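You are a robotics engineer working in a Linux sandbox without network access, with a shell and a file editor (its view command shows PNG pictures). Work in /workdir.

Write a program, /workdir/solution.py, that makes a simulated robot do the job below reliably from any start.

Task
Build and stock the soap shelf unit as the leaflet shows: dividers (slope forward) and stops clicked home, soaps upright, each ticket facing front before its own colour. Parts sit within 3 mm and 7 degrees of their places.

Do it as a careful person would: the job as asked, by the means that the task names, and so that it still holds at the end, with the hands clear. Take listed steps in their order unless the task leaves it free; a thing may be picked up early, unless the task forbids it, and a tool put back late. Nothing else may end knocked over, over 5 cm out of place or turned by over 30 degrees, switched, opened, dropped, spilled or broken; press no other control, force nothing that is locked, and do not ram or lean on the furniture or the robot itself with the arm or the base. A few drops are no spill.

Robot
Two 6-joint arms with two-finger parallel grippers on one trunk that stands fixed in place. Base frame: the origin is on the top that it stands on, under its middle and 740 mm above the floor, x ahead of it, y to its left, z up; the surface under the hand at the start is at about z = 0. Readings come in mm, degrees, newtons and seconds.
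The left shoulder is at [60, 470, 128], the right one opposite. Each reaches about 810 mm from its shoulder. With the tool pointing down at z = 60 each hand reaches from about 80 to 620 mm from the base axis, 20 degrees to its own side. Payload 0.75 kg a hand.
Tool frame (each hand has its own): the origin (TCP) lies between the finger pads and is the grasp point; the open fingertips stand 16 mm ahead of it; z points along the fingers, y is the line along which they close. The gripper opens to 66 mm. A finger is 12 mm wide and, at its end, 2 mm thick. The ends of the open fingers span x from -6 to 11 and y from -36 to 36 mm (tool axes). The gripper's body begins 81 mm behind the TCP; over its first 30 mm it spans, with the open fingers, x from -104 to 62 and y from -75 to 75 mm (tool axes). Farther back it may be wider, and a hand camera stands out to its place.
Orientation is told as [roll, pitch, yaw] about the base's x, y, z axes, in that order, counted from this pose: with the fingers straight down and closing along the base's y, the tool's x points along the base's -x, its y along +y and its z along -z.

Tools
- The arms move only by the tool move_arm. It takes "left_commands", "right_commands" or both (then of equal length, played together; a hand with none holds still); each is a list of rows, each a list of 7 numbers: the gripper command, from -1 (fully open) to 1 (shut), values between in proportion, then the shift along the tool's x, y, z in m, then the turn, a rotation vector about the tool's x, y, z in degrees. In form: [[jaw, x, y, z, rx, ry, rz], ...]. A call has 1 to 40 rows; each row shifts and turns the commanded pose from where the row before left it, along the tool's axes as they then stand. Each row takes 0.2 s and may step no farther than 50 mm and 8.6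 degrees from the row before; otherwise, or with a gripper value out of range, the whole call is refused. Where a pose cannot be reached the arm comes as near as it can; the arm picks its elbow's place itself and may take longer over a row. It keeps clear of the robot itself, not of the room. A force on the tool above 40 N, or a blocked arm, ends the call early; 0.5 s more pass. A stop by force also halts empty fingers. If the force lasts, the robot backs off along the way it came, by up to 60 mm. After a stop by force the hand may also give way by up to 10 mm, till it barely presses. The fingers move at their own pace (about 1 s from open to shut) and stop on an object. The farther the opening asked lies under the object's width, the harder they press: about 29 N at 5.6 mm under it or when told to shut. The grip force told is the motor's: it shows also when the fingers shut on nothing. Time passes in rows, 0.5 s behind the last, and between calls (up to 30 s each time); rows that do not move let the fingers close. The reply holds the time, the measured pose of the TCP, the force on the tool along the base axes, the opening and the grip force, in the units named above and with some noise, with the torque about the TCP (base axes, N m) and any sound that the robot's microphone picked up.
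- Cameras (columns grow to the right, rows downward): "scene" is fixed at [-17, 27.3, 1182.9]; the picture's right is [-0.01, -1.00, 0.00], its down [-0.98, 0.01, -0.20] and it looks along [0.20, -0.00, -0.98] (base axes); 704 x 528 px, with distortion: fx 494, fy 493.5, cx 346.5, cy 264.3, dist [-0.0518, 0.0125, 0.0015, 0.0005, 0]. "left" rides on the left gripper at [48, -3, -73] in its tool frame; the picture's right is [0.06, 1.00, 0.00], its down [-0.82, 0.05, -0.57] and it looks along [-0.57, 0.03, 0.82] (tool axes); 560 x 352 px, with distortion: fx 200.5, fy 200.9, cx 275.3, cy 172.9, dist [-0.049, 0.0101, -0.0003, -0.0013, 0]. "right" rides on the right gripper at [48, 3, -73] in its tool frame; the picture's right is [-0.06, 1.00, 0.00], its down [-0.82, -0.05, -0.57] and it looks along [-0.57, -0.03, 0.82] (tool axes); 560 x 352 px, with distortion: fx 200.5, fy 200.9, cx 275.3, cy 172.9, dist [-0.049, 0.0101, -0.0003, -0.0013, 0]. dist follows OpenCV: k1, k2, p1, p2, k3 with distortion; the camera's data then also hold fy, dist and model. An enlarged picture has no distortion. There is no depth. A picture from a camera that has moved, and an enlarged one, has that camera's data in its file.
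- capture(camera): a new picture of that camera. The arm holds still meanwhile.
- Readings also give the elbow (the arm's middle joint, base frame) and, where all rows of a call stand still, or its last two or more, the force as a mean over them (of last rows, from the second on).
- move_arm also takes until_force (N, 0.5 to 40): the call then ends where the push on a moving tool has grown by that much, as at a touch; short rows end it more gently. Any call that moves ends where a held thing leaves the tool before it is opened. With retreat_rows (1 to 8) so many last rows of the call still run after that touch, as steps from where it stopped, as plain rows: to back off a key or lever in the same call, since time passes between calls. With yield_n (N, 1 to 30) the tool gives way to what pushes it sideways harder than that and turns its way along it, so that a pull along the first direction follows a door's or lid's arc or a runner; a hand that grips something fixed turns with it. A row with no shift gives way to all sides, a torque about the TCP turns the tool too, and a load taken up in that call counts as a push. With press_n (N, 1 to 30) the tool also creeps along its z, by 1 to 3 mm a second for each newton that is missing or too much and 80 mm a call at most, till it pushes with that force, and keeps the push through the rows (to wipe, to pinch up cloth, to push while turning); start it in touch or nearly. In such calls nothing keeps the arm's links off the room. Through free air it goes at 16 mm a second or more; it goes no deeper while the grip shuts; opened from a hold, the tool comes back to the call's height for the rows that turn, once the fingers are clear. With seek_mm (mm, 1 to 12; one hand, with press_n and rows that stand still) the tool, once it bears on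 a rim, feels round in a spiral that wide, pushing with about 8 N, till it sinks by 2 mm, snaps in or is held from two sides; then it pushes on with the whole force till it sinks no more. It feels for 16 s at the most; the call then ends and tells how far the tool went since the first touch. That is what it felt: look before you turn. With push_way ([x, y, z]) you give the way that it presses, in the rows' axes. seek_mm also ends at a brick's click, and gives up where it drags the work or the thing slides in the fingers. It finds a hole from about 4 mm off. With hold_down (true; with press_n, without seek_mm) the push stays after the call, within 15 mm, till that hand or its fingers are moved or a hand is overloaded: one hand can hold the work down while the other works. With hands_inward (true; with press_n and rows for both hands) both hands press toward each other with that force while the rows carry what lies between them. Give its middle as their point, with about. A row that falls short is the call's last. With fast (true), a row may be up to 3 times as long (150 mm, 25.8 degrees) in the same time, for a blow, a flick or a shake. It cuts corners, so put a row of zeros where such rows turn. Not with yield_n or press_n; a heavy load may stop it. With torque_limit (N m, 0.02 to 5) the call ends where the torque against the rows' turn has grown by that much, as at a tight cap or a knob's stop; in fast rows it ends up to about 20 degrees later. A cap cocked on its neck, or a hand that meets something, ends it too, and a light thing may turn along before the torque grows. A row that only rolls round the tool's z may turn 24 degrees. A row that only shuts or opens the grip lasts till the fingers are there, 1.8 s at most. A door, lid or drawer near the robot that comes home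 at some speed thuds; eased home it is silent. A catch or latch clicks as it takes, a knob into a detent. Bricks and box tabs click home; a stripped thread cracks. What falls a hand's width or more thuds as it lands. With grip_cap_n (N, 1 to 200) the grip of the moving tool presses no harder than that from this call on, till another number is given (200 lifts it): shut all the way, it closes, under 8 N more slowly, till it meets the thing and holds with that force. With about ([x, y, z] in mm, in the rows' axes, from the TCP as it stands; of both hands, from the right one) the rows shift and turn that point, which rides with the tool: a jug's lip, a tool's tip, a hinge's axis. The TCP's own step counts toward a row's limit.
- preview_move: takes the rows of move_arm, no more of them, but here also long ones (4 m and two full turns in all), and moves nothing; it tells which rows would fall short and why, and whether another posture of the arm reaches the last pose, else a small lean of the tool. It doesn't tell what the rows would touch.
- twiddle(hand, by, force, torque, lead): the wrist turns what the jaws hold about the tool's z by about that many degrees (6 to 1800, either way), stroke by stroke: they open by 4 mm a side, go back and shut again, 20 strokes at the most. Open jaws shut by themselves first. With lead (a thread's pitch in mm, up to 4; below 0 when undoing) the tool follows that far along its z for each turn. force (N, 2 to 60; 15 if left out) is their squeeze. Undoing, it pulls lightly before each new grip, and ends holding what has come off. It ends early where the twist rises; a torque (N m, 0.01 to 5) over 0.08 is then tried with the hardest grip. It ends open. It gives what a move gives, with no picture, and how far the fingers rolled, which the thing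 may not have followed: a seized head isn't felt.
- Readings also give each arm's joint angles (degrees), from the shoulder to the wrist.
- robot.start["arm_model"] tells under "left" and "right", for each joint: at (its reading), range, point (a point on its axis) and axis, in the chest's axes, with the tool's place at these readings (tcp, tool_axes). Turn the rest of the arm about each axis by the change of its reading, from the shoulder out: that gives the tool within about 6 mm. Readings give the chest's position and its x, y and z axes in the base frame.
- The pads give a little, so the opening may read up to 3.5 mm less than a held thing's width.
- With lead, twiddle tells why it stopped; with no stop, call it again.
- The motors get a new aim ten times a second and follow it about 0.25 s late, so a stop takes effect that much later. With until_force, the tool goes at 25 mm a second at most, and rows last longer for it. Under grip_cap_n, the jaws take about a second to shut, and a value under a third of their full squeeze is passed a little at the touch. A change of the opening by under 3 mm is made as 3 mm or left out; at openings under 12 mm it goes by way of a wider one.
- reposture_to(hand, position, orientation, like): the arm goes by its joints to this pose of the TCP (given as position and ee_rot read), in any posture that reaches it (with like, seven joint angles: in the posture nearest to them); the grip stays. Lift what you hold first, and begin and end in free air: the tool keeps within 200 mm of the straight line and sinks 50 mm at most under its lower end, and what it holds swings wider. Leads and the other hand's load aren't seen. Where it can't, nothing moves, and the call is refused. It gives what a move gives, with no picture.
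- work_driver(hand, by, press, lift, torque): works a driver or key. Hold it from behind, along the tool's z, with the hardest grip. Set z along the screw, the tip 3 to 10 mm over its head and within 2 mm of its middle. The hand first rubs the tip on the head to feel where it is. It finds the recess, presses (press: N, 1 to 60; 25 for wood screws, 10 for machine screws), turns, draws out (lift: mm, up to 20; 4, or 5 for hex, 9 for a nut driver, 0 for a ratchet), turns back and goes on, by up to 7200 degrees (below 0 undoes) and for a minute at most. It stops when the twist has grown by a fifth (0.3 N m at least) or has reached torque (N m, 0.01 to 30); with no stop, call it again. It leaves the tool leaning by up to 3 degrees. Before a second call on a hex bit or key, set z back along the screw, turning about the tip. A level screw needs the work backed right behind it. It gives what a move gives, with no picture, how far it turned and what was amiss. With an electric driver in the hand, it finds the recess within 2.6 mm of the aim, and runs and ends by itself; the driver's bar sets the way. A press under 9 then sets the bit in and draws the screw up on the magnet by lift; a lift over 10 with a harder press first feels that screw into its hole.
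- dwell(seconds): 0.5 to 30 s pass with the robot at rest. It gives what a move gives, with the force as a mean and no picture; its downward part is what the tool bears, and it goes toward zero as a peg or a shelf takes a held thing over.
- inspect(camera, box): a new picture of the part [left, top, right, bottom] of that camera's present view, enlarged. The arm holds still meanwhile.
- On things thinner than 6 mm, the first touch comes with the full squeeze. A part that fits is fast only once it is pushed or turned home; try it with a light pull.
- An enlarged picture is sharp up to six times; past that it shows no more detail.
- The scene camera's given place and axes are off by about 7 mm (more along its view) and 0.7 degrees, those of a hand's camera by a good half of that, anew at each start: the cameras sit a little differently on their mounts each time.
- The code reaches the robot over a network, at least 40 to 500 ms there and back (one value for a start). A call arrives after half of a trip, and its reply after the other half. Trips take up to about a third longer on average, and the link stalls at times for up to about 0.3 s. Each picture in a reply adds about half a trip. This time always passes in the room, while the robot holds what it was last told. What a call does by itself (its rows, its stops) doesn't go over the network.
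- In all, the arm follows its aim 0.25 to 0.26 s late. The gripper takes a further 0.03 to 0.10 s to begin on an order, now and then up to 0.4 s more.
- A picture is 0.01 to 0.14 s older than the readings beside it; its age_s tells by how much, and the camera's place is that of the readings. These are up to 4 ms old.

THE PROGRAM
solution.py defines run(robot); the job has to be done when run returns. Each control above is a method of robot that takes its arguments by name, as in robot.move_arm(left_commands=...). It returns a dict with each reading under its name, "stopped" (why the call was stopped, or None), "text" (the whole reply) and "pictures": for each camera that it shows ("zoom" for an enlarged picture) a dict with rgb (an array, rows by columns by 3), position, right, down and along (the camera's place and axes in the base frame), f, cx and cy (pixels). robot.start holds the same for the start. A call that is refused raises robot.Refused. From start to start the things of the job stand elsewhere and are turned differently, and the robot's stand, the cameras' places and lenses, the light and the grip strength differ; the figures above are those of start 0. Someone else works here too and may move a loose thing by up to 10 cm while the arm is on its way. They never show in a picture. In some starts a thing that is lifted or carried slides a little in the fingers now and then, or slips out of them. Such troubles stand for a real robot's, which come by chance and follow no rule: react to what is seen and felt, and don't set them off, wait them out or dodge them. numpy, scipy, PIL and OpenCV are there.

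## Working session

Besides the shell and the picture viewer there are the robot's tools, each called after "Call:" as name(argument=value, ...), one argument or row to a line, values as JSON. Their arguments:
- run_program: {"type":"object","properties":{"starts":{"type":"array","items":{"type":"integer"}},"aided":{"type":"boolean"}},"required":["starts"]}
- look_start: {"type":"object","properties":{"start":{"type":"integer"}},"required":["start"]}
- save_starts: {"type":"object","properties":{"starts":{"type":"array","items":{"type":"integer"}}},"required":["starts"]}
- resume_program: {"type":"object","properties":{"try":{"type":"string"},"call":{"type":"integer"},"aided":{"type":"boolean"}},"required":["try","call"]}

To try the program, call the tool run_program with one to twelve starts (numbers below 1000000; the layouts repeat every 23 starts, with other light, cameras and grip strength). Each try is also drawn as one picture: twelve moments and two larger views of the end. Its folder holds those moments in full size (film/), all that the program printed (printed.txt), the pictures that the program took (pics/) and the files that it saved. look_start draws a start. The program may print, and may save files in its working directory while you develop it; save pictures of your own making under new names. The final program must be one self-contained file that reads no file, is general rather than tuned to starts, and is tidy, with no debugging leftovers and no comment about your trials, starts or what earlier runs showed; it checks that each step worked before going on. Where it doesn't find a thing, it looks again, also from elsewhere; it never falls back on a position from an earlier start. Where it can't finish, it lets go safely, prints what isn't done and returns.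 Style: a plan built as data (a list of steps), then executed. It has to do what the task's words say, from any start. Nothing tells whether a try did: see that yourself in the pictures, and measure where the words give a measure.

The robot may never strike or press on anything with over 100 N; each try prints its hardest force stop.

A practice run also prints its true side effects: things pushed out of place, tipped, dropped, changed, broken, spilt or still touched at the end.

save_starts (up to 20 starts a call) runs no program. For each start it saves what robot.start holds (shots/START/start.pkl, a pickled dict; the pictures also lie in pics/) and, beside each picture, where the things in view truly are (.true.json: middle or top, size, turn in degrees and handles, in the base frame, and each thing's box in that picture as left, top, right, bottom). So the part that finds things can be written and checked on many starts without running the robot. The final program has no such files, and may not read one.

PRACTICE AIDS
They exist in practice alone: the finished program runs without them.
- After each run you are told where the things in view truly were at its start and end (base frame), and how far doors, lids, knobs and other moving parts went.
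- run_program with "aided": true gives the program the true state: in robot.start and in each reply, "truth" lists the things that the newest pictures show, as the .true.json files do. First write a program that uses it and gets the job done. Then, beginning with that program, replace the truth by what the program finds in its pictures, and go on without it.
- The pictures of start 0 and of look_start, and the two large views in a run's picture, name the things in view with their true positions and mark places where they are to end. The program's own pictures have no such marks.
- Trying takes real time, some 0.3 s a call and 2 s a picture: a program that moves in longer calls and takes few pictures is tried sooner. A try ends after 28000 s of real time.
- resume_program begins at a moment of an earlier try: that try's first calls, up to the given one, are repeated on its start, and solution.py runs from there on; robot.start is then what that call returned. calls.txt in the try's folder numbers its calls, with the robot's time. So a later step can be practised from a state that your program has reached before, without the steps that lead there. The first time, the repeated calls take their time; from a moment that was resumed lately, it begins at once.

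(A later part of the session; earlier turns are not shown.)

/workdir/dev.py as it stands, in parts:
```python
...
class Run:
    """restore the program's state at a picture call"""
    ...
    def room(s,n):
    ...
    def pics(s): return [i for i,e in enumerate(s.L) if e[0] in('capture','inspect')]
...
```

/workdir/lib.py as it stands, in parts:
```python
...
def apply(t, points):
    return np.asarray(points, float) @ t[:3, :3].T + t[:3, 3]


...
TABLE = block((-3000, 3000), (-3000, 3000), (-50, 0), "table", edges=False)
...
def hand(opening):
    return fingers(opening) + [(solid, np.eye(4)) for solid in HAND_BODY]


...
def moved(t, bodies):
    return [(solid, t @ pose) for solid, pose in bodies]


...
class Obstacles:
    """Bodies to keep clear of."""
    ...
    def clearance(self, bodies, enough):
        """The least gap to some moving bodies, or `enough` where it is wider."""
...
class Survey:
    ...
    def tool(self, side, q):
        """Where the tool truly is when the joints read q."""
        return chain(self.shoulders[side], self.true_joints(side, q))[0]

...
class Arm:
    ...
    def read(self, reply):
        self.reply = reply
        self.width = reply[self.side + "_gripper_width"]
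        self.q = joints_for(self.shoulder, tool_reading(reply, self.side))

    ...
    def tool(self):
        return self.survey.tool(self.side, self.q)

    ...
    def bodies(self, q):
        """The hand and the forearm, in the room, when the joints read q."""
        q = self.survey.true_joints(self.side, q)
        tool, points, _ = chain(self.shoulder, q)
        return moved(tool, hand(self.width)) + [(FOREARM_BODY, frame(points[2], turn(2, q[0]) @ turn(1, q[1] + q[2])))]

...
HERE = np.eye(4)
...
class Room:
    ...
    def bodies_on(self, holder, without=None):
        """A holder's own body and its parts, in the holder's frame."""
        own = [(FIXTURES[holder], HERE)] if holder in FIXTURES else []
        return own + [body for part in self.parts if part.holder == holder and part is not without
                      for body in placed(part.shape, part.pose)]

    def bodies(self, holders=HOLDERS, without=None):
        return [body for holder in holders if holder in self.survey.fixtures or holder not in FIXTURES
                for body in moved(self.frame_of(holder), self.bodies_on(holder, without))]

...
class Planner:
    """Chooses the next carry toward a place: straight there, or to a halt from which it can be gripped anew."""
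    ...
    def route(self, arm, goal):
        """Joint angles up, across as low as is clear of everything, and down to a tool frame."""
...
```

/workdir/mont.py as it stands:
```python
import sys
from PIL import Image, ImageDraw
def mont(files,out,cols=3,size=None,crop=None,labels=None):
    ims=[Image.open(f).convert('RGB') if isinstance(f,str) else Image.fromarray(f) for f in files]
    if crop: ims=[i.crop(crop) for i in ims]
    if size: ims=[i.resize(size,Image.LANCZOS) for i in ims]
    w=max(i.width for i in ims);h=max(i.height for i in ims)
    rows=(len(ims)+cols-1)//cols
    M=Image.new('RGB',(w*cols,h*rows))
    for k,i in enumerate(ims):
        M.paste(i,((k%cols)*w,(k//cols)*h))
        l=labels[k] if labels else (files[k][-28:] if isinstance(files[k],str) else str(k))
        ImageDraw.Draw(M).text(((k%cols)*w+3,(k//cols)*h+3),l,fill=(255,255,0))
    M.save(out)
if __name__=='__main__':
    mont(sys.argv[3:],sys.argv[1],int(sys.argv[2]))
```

View /workdir/runs/052_start149/film.png

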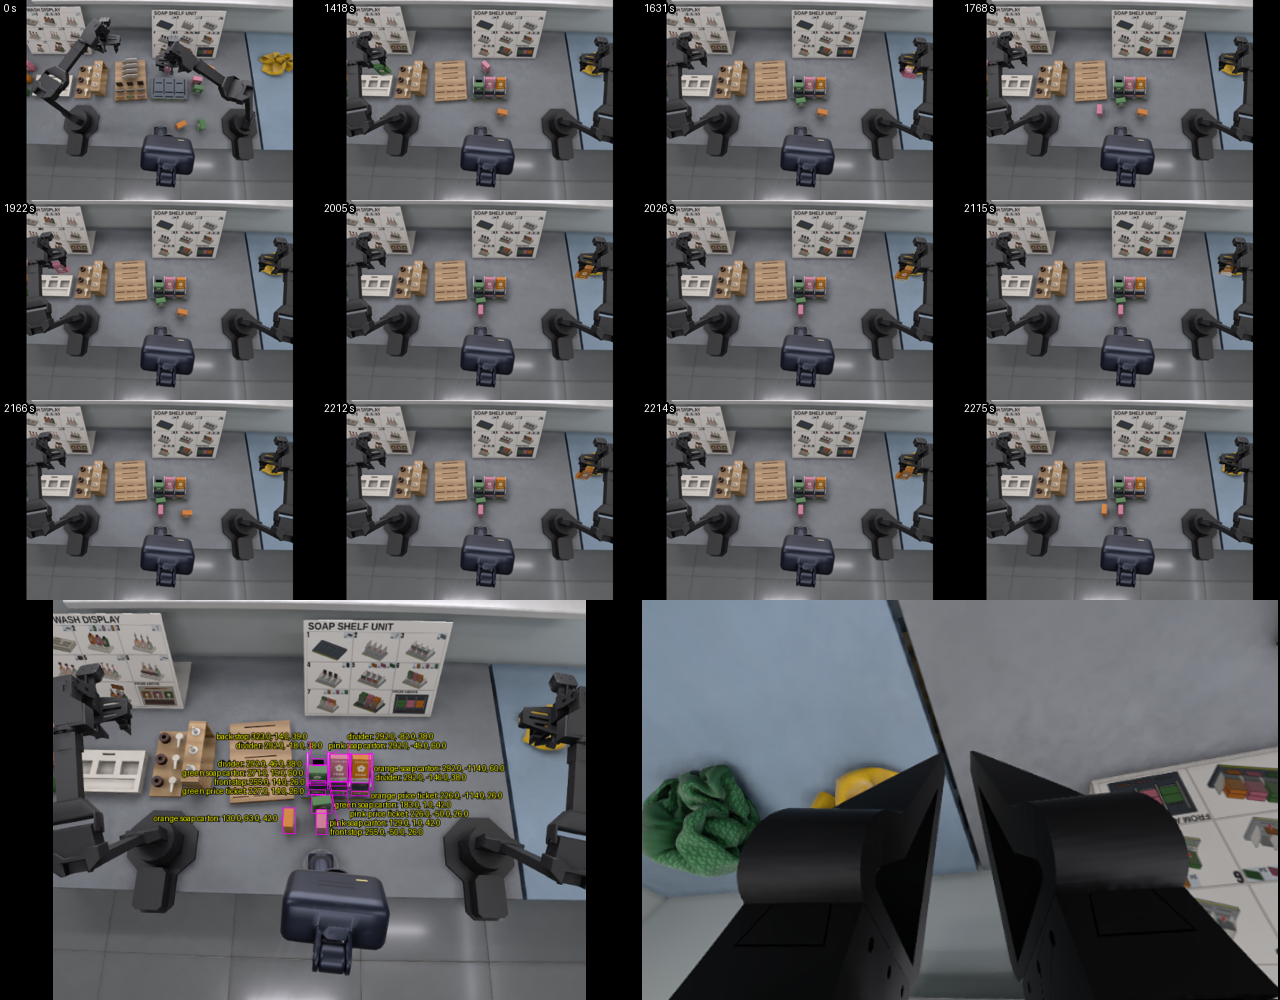

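```bash
cd /workdir && python3 - <<'E'
from mont import mont
import glob
d='runs/052_start149/pics/'
ns=[541,568,599,609,615,619,625,635,645,650,657,676,678,690,695,701]
fs=[glob.glob(d+'%03d_*.png'%n)[0] for n in ns]
mont(fs,'/tmp/m.png',4,size=(480,302),labels=[f.split('/')[-1] for f in fs])
E
sed -n 585,700p runs/052_start149/calls.txt | cut -c1-140 | grep -v -E "s (move_arm|capture|inspect)$"; cat src/i_planning.py
```

```text
# ---------------------------------------------------------------- choosing hands, grips and ways

@dataclass(frozen=True, eq=False)
class Grip:
    """A way to hold a part by its top: the width held, how far down, the openings before and after, the squeeze.
    With no width between them, the fingertips only bear on the part from above."""
    yaw: float
    width: float
    depth: float
    approach: float
    release: float
    newtons: float
    cost: float
    tool: np.ndarray = None

    @property
    def drags(self):
        return self.width == 0

    def holds(self, width):
        return max(self.width - 4, 0.7) < width < self.width + 2


@dataclass(frozen=True, eq=False)
class Place:
    """Where a part is to be put, in any one of some rests. It comes in by the points of its way (x, z)
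    and is lined up at the second; where it is held up, it is tried at further offsets (x, y)."""
    holder: str
    pose: np.ndarray
    way: tuple
    offsets: tuple
    rests: tuple = (HERE,)


@dataclass(frozen=True, eq=False)
class Hop:
    part: Part
    side: str
    grip: Grip
    place: Place
    rest: np.ndarray
    cost: float

    @property
    def goal(self):
        return self.place.pose @ self.rest


def cheapest(hops):
    return min(filter(None, hops), key=lambda hop: hop.cost, default=None)


def spot_of(place):
    return (place.holder, *np.round(place.pose[:2, 3]))


TILTS = (-32, -24, -16, -10, -5, 0, 5, 10, 16, 24, 32, 40)
RIGHTING_TILTS = (-90, -70, -55, -45, 50, 60, 70, 90)
EITHER_FACE = (HERE, flat(0, 0, 180))
ONTO_TABLE = ((0, 40), (0, 16), (0, 0)), ((0, 0),)


@functools.cache
def grips_for(shape):
    """Grips on a part's top: across a plate's faces, or either way across a soap, which is squeezed gently.
    The steep grips near a soap's middle serve both while it lies and when it has been stood up."""
    if shape.kind == "soap":
        wide = Grip(0, shape.length, 17, WIDEST, shape.length + 5, 11, 0)
        narrow = Grip(90, shape.thickness, 17, 48, shape.thickness + 7, 11, 0.6)
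        shallow = replace(wide, depth=6, approach=61, release=shape.length + 3, cost=2)
        pinch = replace(shallow, depth=4, approach=59, cost=8)
        steep = [replace(kind, depth=33, release=kind.approach, cost=12) for kind in (wide, narrow)]
        kinds = [*itertools.product((wide, shallow, pinch, narrow), TILTS), *itertools.product(steep, RIGHTING_TILTS)]
    else:
        kinds = itertools.product([Grip(90, shape.thickness, 22 if shape is DIVIDER else 14, 16, 13, 200, 0)], TILTS)
    # Leaned away from its camera, the hand sees no side of what it holds.
    blindness = 0.9 if shape.kind == "soap" else 0.3
    return [replace(kind, tool=tool_at((shape.height - kind.depth) * UP, kind.yaw + about, tilt) @ frame(-PINCH),
                    cost=kind.cost + (tilt / 16) ** 2 + min(max(-tilt, 0) / 5, 3) * blindness)
            for kind, tilt in kinds for about in (0, 180)]


def touches_on(part):
    """Ways to set the fingertips on top of a soap on the table."""
    top = inverse(part.pose) @ frame(apply(part.pose, part.shape.middle) * (1, 1, 2))
    return [Grip(yaw, 0, 0, 20, 20, 6, (tilt / 20) ** 2, top @ tool_at((0, 0, 0), yaw, tilt) @ frame(-FINGERTIP))
            for yaw in range(0, 360, 30) for tilt in (0, 20, 40)]


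def posture_cost(arm, tool, rise, firm):
    """How ill a tool frame, and the same one raised, suits an arm; inf beyond its reach.
    A stretched arm pushes askew, which counts where the push has to be firm."""
    span = max(arm.span(tool) + 4, arm.span(raised(tool, rise)))
    if span > arm.LONGEST:
        return np.inf
    q = arm.survey.joints(arm.side, tool)
    spare = min(np.min(q - JOINT_LOW), np.min(JOINT_HIGH - q), q[4] - 20)
    stretch = (max(span - 570, 0) / 25) ** 2 + firm * (max(arm.span(tool) - 545, 0) / 11) ** 2
    return np.inf if spare < 6 else stretch + max(25 - spare, 0) / 15 + (q[5] / 150) ** 2


def crowding_cost(obstacles, tool, opening, leeway=0.0):
    """How near the hand comes to other things; inf where it would do more than brush them with a fingertip,
    or where the rest of it would use up more than some leeway of its margins."""
    tips = obstacles.clearance(moved(tool, fingers(opening, FINGER[:1])), 5.0)
    rest = obstacles.clearance(moved(tool, fingers(opening, FINGER[1:])), 12.0) - 4
    body = obstacles.clearance([(solid, tool) for solid in HAND_BODY], 24.0) - 8
    if min(tips + 3, rest + leeway, body + leeway) < 0:
        return np.inf
    return 4 * (1 - min(tips / 5, tips, rest / 8, body / 16)) ** 2


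class Planner:
    """Chooses the next carry toward a place: straight there, or to a halt from which it can be gripped anew."""

    RELAY = 7.0

    def __init__(self, room):
        self.room = room
        self.mishaps = collections.Counter()

    def costs(self, part, pose, rise, taking, firm=False, grips=None):
        """The cost of each hand and grip that a part is or could be in, while it stands at a frame in the room."""
        obstacles, costs, held = self.room.obstacles(part), {}, part.holder in SIDES
        choices = itertools.product(SIDES, grips or grips_for(part.shape))
        for side, grip in [(part.holder, self.room.arms[part.holder].grip)] if held else choices:
            tool = pose @ grip.tool
            cost = posture_cost(self.room.arms[side], tool, rise, firm)
            if cost < np.inf:
                cost += crowding_cost(obstacles, tool, grip.approach if taking else grip.release, 3.0 * held)
            if cost < np.inf:
                costs[side, grip] = cost + grip.cost / 2
        return costs

    def arrivals(self, part, place, firm=False):
        """The costs at a place, for each of its rests. A part that needs no firm push is let go just above it."""
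        pose = raised(self.room.frame_of(place.holder) @ place.pose, 0 if firm else place.way[-1][1])
        return [self.costs(part, pose @ rest, place.way[1][1], False, firm) for rest in place.rests]

    def best_hop(self, part, place, departures, arrivals):
        """The cheapest carry in a hand and grip that serve at both ends. Those that have met with trouble cost more."""
        hops = []
        for rest, costs in zip(place.rests, arrivals):
            for side, grip in (key for key in costs if key in departures):
                mishaps = self.mishaps[part, side] + self.mishaps[side, grip]
                cost = departures[side, grip] + costs[side, grip] + 3 * mishaps
                hops.append(Hop(part, side, grip, place, rest, cost))
        return cheapest(hops)

    def free_spots(self, part):
        """The best few spots of the table, between the arms, on which a part has room."""
        obstacles, worth = Obstacles(self.room.bodies(without=part) + self.room.surroundings), {}
        for x, y in itertools.product(range(110, 260, 25), range(-330, 121, 30)):
            room = obstacles.clearance(placed(part.shape, flat(x, y)), 45.0)
            if room > 14:
                worth[x, y] = room - abs(y) / 6 - abs(x - 150) / 10
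        spots = []
        for spot in sorted(worth, key=worth.get, reverse=True):
            if len(spots) < 5 and all(math.dist(spot, other) > 45 for other in spots):
                spots.append(spot)
        return spots

    def halts_for(self, part, slots):
        """Where a part can be gripped anew: a plate in a free slot, a soap on the table."""
        if part.shape.kind != "soap":
            return slots
        return [Place("table", flat(*spot, yaw), *ONTO_TABLE, EITHER_FACE)
                for spot in self.free_spots(part) for yaw in (0, 90)]

    def beds_for(self, part):
        """Where a soap that lies awkwardly has room to be laid anew."""
        obstacles = Obstacles(self.room.bodies(without=part) + self.room.surroundings)
        lie = shifted(part.pose, apply(part.pose, part.shape.middle) * (-1, -1, 0))
        beds = [flat(*spot, yaw) for spot in self.free_spots(part) for yaw in range(0, 360, 45)]
        return [Place("table", bed, *ONTO_TABLE, (lie,))
                for bed in beds if obstacles.clearance(placed(part.shape, bed @ lie), 9) > 8]

    def relay(self, part, departures, halts, arrivals):
        """The first carry of the cheapest way, by one of the halts, to one of the places whose costs are given."""
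        hops = []
        for halt in halts:
            if first := self.best_hop(part, halt, departures, self.arrivals(part, halt)):
                onward = self.costs(part, self.room.frame_of(halt.holder) @ first.goal, 15, True)
                second = cheapest(self.best_hop(part, place, onward, costs) for place, costs in arrivals.items())
                hops.append(second and replace(first, cost=first.cost + second.cost + self.RELAY))
        return cheapest(hops)

    def drag(self, part):
        """The cheapest way, if any, to draw a soap over the table to where a hand has room to grip it."""
        obstacles, touches = Obstacles(self.room.bodies(without=part) + self.room.surroundings), touches_on(part)
        departures, hops = self.costs(part, part.pose, 30, True, grips=touches), []
        tightest, nearest = obstacles.clearance(placed(part.shape, part.pose), 4) - 1, min(part.pose[0, 3], 90)
        for bearing in range(0, 360, 30) if departures else ():
            for length in range(20, 141, 20):
                goal = shifted(part.pose, length * turn(2, bearing)[:, 0])
                room = obstacles.clearance(placed(part.shape, goal), 40)
                if room < tightest or goal[0, 3] < nearest:
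                    break
                arrivals = self.costs(part, goal, 30, True, grips=touches)
                if hop := self.best_hop(part, Place("table", goal, *ONTO_TABLE), departures, [arrivals]):
                    onward = min(self.costs(part, goal, 15, True).values(), default=60)
                    hops.append(replace(hop, cost=hop.cost + onward + length / 20 - room / 5))
        return cheapest(hops)

    def next_hop(self, parts, place, slots):
        """The first carry of the cheapest way to bring one of the parts to a place."""
        departures = {part: self.costs(part, self.room.pose_of(part), 15, True) for part in parts}
        arrivals = {part: self.arrivals(part, place, part.shape.clicks) for part in parts}
        hop = cheapest(self.best_hop(part, place, departures[part], arrivals[part]) for part in parts if part.upright)
        if not hop or hop.cost > self.RELAY:
            relays = [self.relay(part, departures[part], self.halts_for(part, slots), {place: arrivals[part]})
                      for part in parts]
            hop = cheapest([hop] + relays)
        for part in parts:
            if not (hop or part.upright):
                stands = {halt: self.arrivals(part, halt) for halt in self.halts_for(part, slots)}
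                hop = self.relay(part, departures[part], self.beds_for(part), stands)
            if not hop and part.holder == "table":
                hop = self.drag(part)
        if not hop:
            raise Trouble("no hand reaches both the part and its place")
        return hop

    def onward_hop(self, arm, place, slots):
        """The best carry for a part already in a hand, if any: to its place, or else to a halt."""
        part, hops = arm.load, []
        for each in [place] + self.halts_for(part, slots):
            arrivals = self.arrivals(part, each, each is place and part.shape.clicks)
            surplus = self.RELAY * (each is not place) + 5 * self.mishaps[part, spot_of(each)]
            hops.append(self.best_hop(part, each, {(arm.side, arm.grip): surplus}, arrivals))
        return cheapest(hops)

    def side_view(self, arm):
        """Joint angles, if any, at which a parked hand sees the face of the plate in the other, well clear of all."""
        other, views = self.room.partner(arm), []
        plate = self.room.pose_of(other.load)
        for bearing, away in itertools.product(range(0, 360, 10), (150, 200, 250, 300)):
            heading = flat(*plate[:2, 3], bearing)
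            tool, facing = heading @ tool_at((-away, 0, 140 + away / 3), 0, 45), abs(heading[:3, 0] @ plate[:3, 0])
            if facing > 0.4 and (cost := posture_cost(arm, tool, 0, False)) < np.inf:
                views.append((cost + away / 100 + 3 / facing, arm.joints(tool)))
        obstacles = Obstacles(self.room.obstacles().bodies + other.bodies(other.q))
        for _, q in sorted(views, key=lambda view: view[0]):
            way = np.linspace(q, arm.q, 10, endpoint=False)
            if all(obstacles.clearance(arm.bodies(each), 41) > 40 for each in way):
                return q
        return None

    def route(self, arm, goal):
        """Joint angles up, across as low as is clear of everything, and down to a tool frame."""
        obstacles, start = self.room.obstacles(), arm.tool
        bodies = hand(max(arm.width, arm.opening)) + self.room.bodies_on(arm.side)
        heights = [apply(tool, arm.point)[2] for tool in (start, goal)]
        best = (-np.inf, None)
        lowest = min(heights) if distance(start, goal) < 80 else max(min(heights), SOAPS["green"].height + 20)
        for level in np.arange(lowest, max(*heights, 220) + 30, 15):
            up, over = (raised(tool, max(level - height, 0)) for tool, height in zip((start, goal), heights))
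            a, b = arm.joints(up), arm.joints(over)
            count = int(max(distance(up, over) / 15, np.abs(b - a).max() / 8)) + 1
            room = 18.0
            for q in np.linspace(a, b, count + 1):
                tool = self.room.survey.tool(arm.side, q)
                room = min(obstacles.clearance(moved(tool, bodies), room), apply(tool, arm.point)[2] - 10)
                if room <= best[0]:
                    break
            if room > best[0] + 1:
                best = (room, arm.line([up], 20) + [a, b, b] + arm.line([goal], 25, over))
            if best[0] >= 17:
                break
        return best[1]
```

View /tmp/m.png

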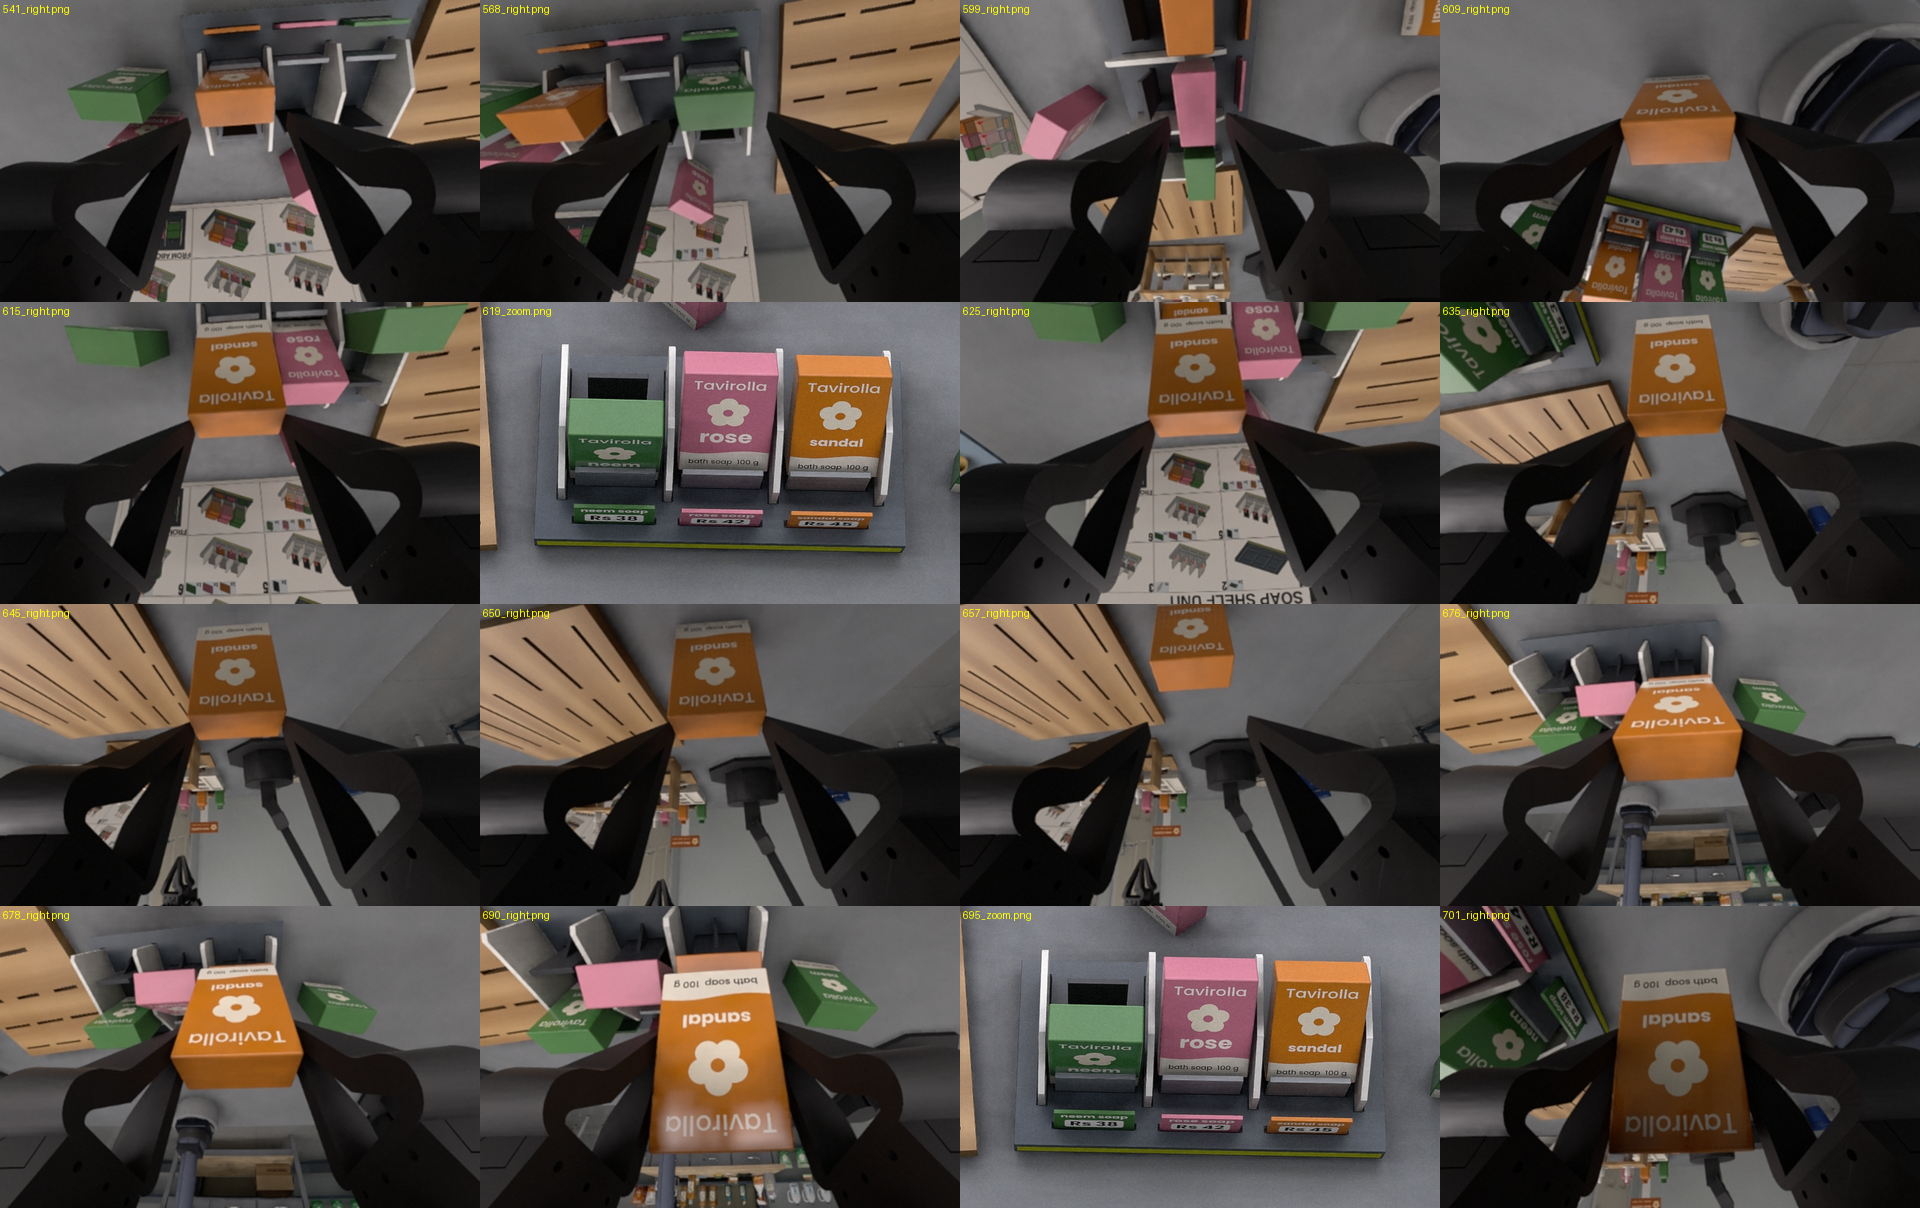

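```bash
cd /workdir && ls -d runs/*start{57,80,126,34} && sed -n 70,100p dev.py && cat exp/stocked4.py mkblind.py && grep -n "HOP" runs/0{32_start80,39_start126,26_start57}/log.txt | grep "table" | cut -c1-150; grep -n "def distance" -A6 src/a_geometry.py; grep -n "SOAPS\b.*=\|def soap\|BACK_STOP =\|BACK_STOP_X\|FRONT_STOP =" -A3 src/c_models.py | head -60
```

```text
runs/022_start34
runs/026_start57
runs/032_start80
runs/041_start126
            R.surroundings=[(lib.LEAFLET,s.leaf)]+lib.keep_outs(R.frame_of('rack'))
        return R
    def pics(s): return [i for i,e in enumerate(s.L) if e[0] in('capture','inspect')]
def show(p,pose,model,scenery=(),screens=(),scale=1.5,img=None,size=None):
    import lib
    if size: scale=size/max(p.size)
    e=lib.visible_edges(p,pose,list(model),list(scenery),list(screens))
    if img is None:
        im=p.rgb.astype(float);g=150/np.percentile(im,80);img=cv2.resize(np.clip(im*g,0,255).astype(np.uint8),None,fx=scale,fy=scale,interpolation=cv2.INTER_CUBIC)
    if len(e.points)==0: return img
    px=p.project(lib.apply(pose,e.points));nm,off,rise=lib.edge_responses(p,pose,e,1.5);f,st=lib.edge_peaks(off,rise,1.5);blur=0.25+0.1*p.focal[0]/lib.apply(pose,e.points)[:,2]
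    for u,g in zip(px,(abs(f)<2.5*blur)&(st>.08)):
        u=(u+.5)*scale-.5;cv2.circle(img,(int(u[0]*16),int(u[1]*16)),11,(0,255,0) if g else (255,0,0),-1,cv2.LINE_AA,4)
    return img
def showall(r,n,scale=1.3,size=None):
    import lib
    R=r.room(n);p=lib.Picture(r.pic(n));c=r.cam(n);V=lib.inverse(R.survey.camera(c,p));held=R.bodies([c]) if c in R.arms else []
    scr=lib.moved(lib.inverse(R.survey.mount(c)),lib.fingers(R.arms[c].width)) if c in R.arms else []
    if held: held=lib.moved(lib.inverse(V)@lib.inverse(R.survey.mount(c)),R.bodies_on(c))
    return show(p,V,R.bodies()+held,[(lib.TABLE,lib.HERE)],scr,scale,size=size)
def _first_look(self, side):
    picture = self.capture(side)
    base = self.survey.fixture("base")
    fits = [self.fit_fixture(side, picture, "base")]+[self.fit_fixture(side, picture, "base", base @ flat(x, y)) for y in (-12,0,12) for x in (-12,0,12)]
    fit = max(fits, key=lambda fit: fit.share * fit.seen ** 0.25)
    if fit.share < 0.4: raise Trouble('first look')
    self.survey.add(side, picture, "base", fit)
Room.first_look=_first_look
Handler.VIEWS=((-90,20,150,0,15),(-60,60,170,-40,20),(-20,70,180,-70,10))
def body(job):
    job.room.parts=[Part(s.shape,'base',s.place.pose.copy(),True) for s in PLAN[:-2]]
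    job.room.survey.set_fixture('base',flat(*BASE_AT,0))
    try:
        job.persist(job.prepare)
        job.work_through(STOCKING, job.AIMED)
        job.put_right(STOCKING, job.review_soaps)
    except Trouble as t: say('STOP',t)
    job.finish()
    print([step.name for step in PLAN if not job.done(step, job.ALLOWED)])
"""python3 mkblind.py START exp/body.py : dev build for resuming a run that has no log; body(job) sets the parts"""
import sys,pickle,base64,zlib,numpy as np
sys.path.insert(0,'/workdir')
from build import build
st=pickle.load(open('/workdir/shots/%s/start.pkl'%sys.argv[1],'rb'));st=dict(st);st.pop('truth',None)
st['pictures']={k:dict(p,rgb=np.zeros((4,4,3),np.uint8)) for k,p in st['pictures'].items()}
blob=base64.b64encode(zlib.compress(pickle.dumps(st))).decode()
open('/tmp/resume_part.py','w').write('''
import base64 as _b64, zlib as _zl
_ST=_pk.loads(_zl.decompress(_b64.b64decode(%r)))
def _restored(robot):
    robot.start=_ST;_STATE['log'][0]=('start',{},dict(_ST,pictures={n:{a:b for a,b in p.items() if a!='rgb'} for n,p in _ST['pictures'].items()}),None)
    job=Job(robot);r=robot.dwell(seconds=0.5)
    for a in job.room.arms.values():
        a.read(r);a.aim=a.q.copy();a.opening=a.width
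    return job
'''%blob+open(sys.argv[2]).read()+'''
def _run(robot): body(_restored(robot))
''')
build(out='lib.py');build(['exp/trace.py','/tmp/resume_part.py'])
runs/032_start80/log.txt:534: 441   722 HOP right table [ 397.3 -296.6] -> base [-12. -64.] 54/17/-0 yaw 180 0.27
runs/032_start80/log.txt:572: 468   763 HOP right table [  52.3 -232.7] -> base [-12.  64.] 54/17/5 yaw 0 0.31
runs/032_start80/log.txt:610: 496   825 HOP right table [413.7 -27.7] -> base [-12.   0.] 27/17/5 yaw -90 0.82
runs/032_start80/log.txt:648: 524   871 HOP right table [  48.5 -115.5] -> base [ 16.7 -64. ] 54/17/-0 yaw 0 1.09
runs/032_start80/log.txt:686: 552   917 HOP right table [ 269.4 -222.8] -> base [16.7 64. ] 54/17/-0 yaw 180 1.01
runs/032_start80/log.txt:724: 582   964 HOP right table [ 323.4 -218.3] -> base [16.7  0. ] 54/6/-0 yaw 180 3.76
runs/026_start57/log.txt:554: 456   806 HOP right table [ 400.6 -297.2] -> base [-12. -64.] 54/17/-0 yaw 180 0.27
runs/026_start57/log.txt:589: 485   851 HOP right table [  55.5 -233.1] -> base [-12.  64.] 54/17/-0 yaw 0 0.29
runs/026_start57/log.txt:624: 518   903 HOP right table [416.9 -28.2] -> base [-12.   0.] 27/17/5 yaw -90 0.88
runs/026_start57/log.txt:659: 546   951 HOP right table [  51.7 -116.3] -> base [ 16.7 -64. ] 54/17/-0 yaw 0 0.73
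runs/026_start57/log.txt:756: 629  1094 HOP right table [161.6 -24.2] -> table [110.   0.] 54/33/70 yaw 0 69.26
runs/026_start57/log.txt:784: 660  1153 HOP right table [108.9  13.7] -> base [ 16.7 -64. ] 54/17/16 yaw 0 2.92
runs/026_start57/log.txt:805: 671  1172 HOP right table [109.   13.8] -> base [ 16.7 -64. ] 54/17/24 yaw 0 3.40
runs/026_start57/log.txt:826: 683  1196 HOP right table [223.9 111.3] -> base [ 16.7 -64. ] 54/17/32 yaw 0 6.34
runs/026_start57/log.txt:857: 700  1247 HOP left table [ 83.2 -29.8] -> table [160.   0.] 54/33/60 yaw 0 36.54
runs/026_start57/log.txt:888: 732  1310 HOP right table [160.  -16.1] -> base [ 16.7 -64. ] 54/17/5 yaw 0 1.00
runs/026_start57/log.txt:922: 761  1368 HOP right table [ 272.5 -223.3] -> base [16.7 64. ] 54/17/-0 yaw 180 0.98
runs/026_start57/log.txt:974: 814  1457 HOP left table [136.2  60.6] -> base [16.7 64. ] 54/17/-0 yaw 0 0.20
runs/026_start57/log.txt:1017: 857  1528 HOP left table [132.4  60.1] -> base [16.7 64. ] 54/17/5 yaw 0 4.03
runs/026_start57/log.txt:1073: 923  1623 HOP right table [ 27.6 -68.9] -> table [160. -60.] 27/33/60 yaw -90 36.74
runs/026_start57/log.txt:1136: 972  1714 HOP left table [ 89.5 -69.7] -> base [16.7 64. ] 54/17/-5 yaw 180 4.06
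runs/026_start57/log.txt:1160: 986  1736 HOP right table [ 91.  -70.6] -> base [16.7 64. ] 54/6/16 yaw 0 5.55
runs/026_start57/log.txt:1186: 999  1758 HOP right table [ 330.1 -217.6] -> base [16.7  0. ] 54/17/-0 yaw 180 0.46
runs/026_start57/log.txt:1284:1086  1905 HOP right table [73.9 35.7] -> base [16.7  0. ] 54/17/-24 yaw 180 7.27
runs/026_start57/log.txt:1308:1099  1939 HOP right table [73.  35.9] -> base [16.7  0. ] 54/17/-32 yaw 180 8.10
runs/026_start57/log.txt:1335:1113  1963 HOP right table [71.3 36.1] -> base [16.7  0. ] 54/17/40 yaw 0 10.42
runs/026_start57/log.txt:1359:1127  1992 HOP right table [73.8 34.9] -> base [16.7  0. ] 54/6/-24 yaw 180 8.92
runs/026_start57/log.txt:1383:1140  2017 HOP right table [73.  35.8] -> base [16.7  0. ] 54/6/-32 yaw 180 10.44
runs/026_start57/log.txt:1409:1153  2042 HOP left table [227.7 140.6] -> table [185.  30.] 54/17/-0 yaw 180 7.79
78:def distance(a, b):
79-    return float(np.linalg.norm(a[:3, 3] - b[:3, 3]))
80-
81-
82-def unit(v):
83-    return v / np.maximum(np.linalg.norm(v, axis=-1, keepdims=True), 1e-9)
84-
117:FRONT_STOP = plate_shape("front stop", "grey", 4, 48, 34)
118-RIB = Solid([(x, y, z) for y in (-1.5, 1.5) for x, z in ((2, 10), (16, 10), (2, 40))], "dark")
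119:BACK_STOP = plate_shape("back stop", "dark", 4, 36, 60, RIB)
120-TICKETS = {colour: plate_shape("ticket", colour, 3, 48, 34) for colour in COLOURS}
121-SOAP_BANDS = tuple(block(xs, (-26.6, 26.6), (0.3, 16), "band") for xs in ((-13.35, -13.1), (13.1, 13.35)))
122-SOAP_EXTENT = (-13.3, 13.3), (-26.7, 26.7), (0.2, 83.7)
123:SOAPS = {colour: Shape("soap", colour, (block(*SOAP_EXTENT, colour), *SOAP_BANDS), 27, 54, 84) for colour in COLOURS}
124-
125-TABLE = block((-3000, 3000), (-3000, 3000), (-50, 0), "table", edges=False)
126-
--
132:DIVIDER_X, BACK_STOP_X, FRONT_STOP_X, TICKET_X = 9.1, 33.2, -28.0, -57.1
133-RIM = 0.3
134-BASE_SLOTS = [(DIVIDER_X, y, 50 + RIM, 2 + RIM) for y in DIVIDER_YS] + [
135-    (x, y, shape.thickness / 2 + RIM, shape.length / 2 + RIM) for y in LANES
136:    for x, shape in ((BACK_STOP_X, BACK_STOP), (FRONT_STOP_X, FRONT_STOP), (TICKET_X, TICKETS["green"]))]
137-BASE = block((-72, 72), (-112, 112), (0, DECK), "base", slots=BASE_SLOTS)
138-
139-# The rack's frame lies on the table under its middle ticket, x toward the dividers.
--
143:RACK_FRONT_STOP_X, RACK_BACK_STOP_X = 40.0, 80.0
144-
145-
146-def wedge(material, *sections, **options):grep: runs/039_start126/log.txt: No such file or directory
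```

```bash
cd /workdir && sed -n 648,668p runs/032_start80/log.txt | cut -c1-140; cat > /tmp/route.py <<'E'
import sys;sys.path.insert(0,'/workdir')
import lib,numpy as np
from lib import *
from dev import Run
for name,lo in (('032_start80',524),('026_start57',546)):
    r=Run(name)
    n=next(n for n in r.pics() if n>lo and any(h=='right' for _,h,_,_ in r.L[n][3]['parts']))
    R=r.room(n);arm=R.arms['right'];P=Planner(R);goal=arm.tool
    # the carry as it was made
    k=n-1;print(name,n,[ (i,r.L[i][0],r.L[i][2].get('right_position')) for i in range(n-3,n)])
    rep=r.L[n-2][2];arm.read(rep)
    path=P.route(arm,goal);bodies=hand(arm.width)+R.bodies_on('right')
    things=Obstacles([(TABLE,HERE)]+R.bodies());tall=Obstacles(R.surroundings)
    qs=np.vstack([np.linspace(a,b,max(2,int(abs(b-a).max()/3)),endpoint=False) for a,b in zip(path,path[1:])])
    for q in qs[::2]:
        t=R.survey.tool('right',q);print('  foot',apply(t,arm.point).round(),'things %.0f tall %.0f'%(things.clearance(moved(t,bodies),40),tall.clearance(moved(t,bodies),40)))
E
python3 /tmp/route.py
```

```text
 524   871 HOP right table [  48.5 -115.5] -> base [ 16.7 -64. ] 54/17/-0 yaw 0 1.09
 525   879   travel [ 1.4  1.7  2.1  0.6 -0.3  0.1]
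 526   879   part soap [ 5.  -0.7  1.6  0.   0.2  0.1] 317 0.99 0.99 
 527   881   go [ 0.6 -1.  -1.5 -0.1  0.1  0. ]
 528   881   part soap [0.  0.3 1.5 0.1 0.3 0.2] 302 0.99 0.98 
 528   881   settle 0 [ 0.9 -1.1 -1.5 -0.1  0.1  0.3] -> [ 0.9 -1.1 -1.5 -0.1  0.1  0.3]
 529   883   go [ 0.6 -0.1 -0.3 -0.3  0.1 -0.1]
 530   883   part soap [-0.1 -0.1  1.2  0.   0.2  0.1] 305 0.99 0.98 
 530   883   settle 0 [ 0.6 -0.4  0.4 -0.1  0.  -0.1] -> [ 0.6 -0.4  0.4 -0.1  0.  -0.1]
 533   887   jaw 0 53.60 8.80 [-0.1  0.2 -0.1 -0.1 -0.1  0. ]
 534   889   go [0.2 0.4 2.7 0.  0.1 0.1]
 534   889   held [0.6 0.  0.1 0.  0.1 0. ]
 535   894   travel [ 0.9  0.1  0.5 -0.1 -0.2  0.2]
 536   894   fit right base [ 0.1 -0.1  0.2 -0.1  0.3  0. ] 838 0.72
 536   894   hold 53.6 [-0.5 -0.2  0.1  0.   0.5 -0.1] 0.2s 
 537   897   go [-1.6  1.1  0.5  0.1  0.  -0.1]
 538   897   fit right base [0.3 0.2 0.2 0.  0.1 0. ] 1086 0.63
 538   897   hold 53.6 [ 0.   0.2  0.1  0.1  0.  -0.3] 0.2s 
 539   899   settle 1 [-1.1  0.8  0.8  0.  -0.3  0.3] -> [-1.   0.9  0.6  0.  -0.2  0.2]
 540   901   go [ 0.2  0.9  1.5 -0.1 -0.1  0.1]
 541   901   fit right base [0.1 0.2 0.1 0.  0.1 0.1] 982 0.61
032_start80 536 [(533, 'move_arm', [49.9, -120.8, 83.0]), (534, 'move_arm', [49.3, -121.3, 98.2]), (535, 'move_arm', [312.3, -119.6, 169.8])]
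  foot [  53. -113.   34.] things 34 tall 17
  foot [  53. -113.   51.] things 40 tall 17
  foot [  53. -113.   68.] things 40 tall 17
  foot [  53. -113.   85.] things 40 tall 17
  foot [  53. -113.  102.] things 40 tall 17
  foot [  53. -113.  119.] things 40 tall 17
  foot [  53. -113.  119.] things 40 tall 17
  foot [  93. -100.  121.] things 40 tall 20
  foot [136. -92. 122.] things 40 tall 31
  foot [180. -89. 122.] things 40 tall 40
  foot [226. -92. 122.] things 21 tall 40
  foot [ 273. -101.  121.] things 19 tall 40
  foot [ 319. -115.  119.] things 18 tall 40
  foot [ 319. -115.  119.] things 18 tall 40
  foot [ 319. -115.  103.] things 15 tall 40
026_start57 558 [(555, 'move_arm', [51.7, -121.2, 83.2]), (556, 'move_arm', [51.4, -120.9, 101.4]), (557, 'move_arm', [315.2, -118.9, 169.9])]
  foot [  54. -114.   39.] things 39 tall 19
  foot [  54. -114.   59.] things 40 tall 19
  foot [  54. -114.   79.] things 40 tall 19
  foot [  54. -114.   99.] things 40 tall 19
  foot [  54. -114.  119.] things 40 tall 19
  foot [  54. -114.  119.] things 40 tall 19
  foot [  94. -100.  121.] things 40 tall 21
  foot [137. -92. 122.] things 40 tall 34
  foot [182. -89. 122.] things 40 tall 40
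  foot [228. -92. 122.] things 20 tall 40
  foot [ 275. -101.  121.] things 19 tall 40
  foot [ 321. -116.  119.] things 17 tall 40
  foot [ 321. -116.  119.] things 17 tall 40
  foot [ 321. -116.  103.] things 16 tall 40
```

Call:
save_starts(
  starts=[149],
)

```text
shots/149: start.pkl, pics/000_scene.true.json, pics/000_right.true.json, pics/000_left.true.json
```

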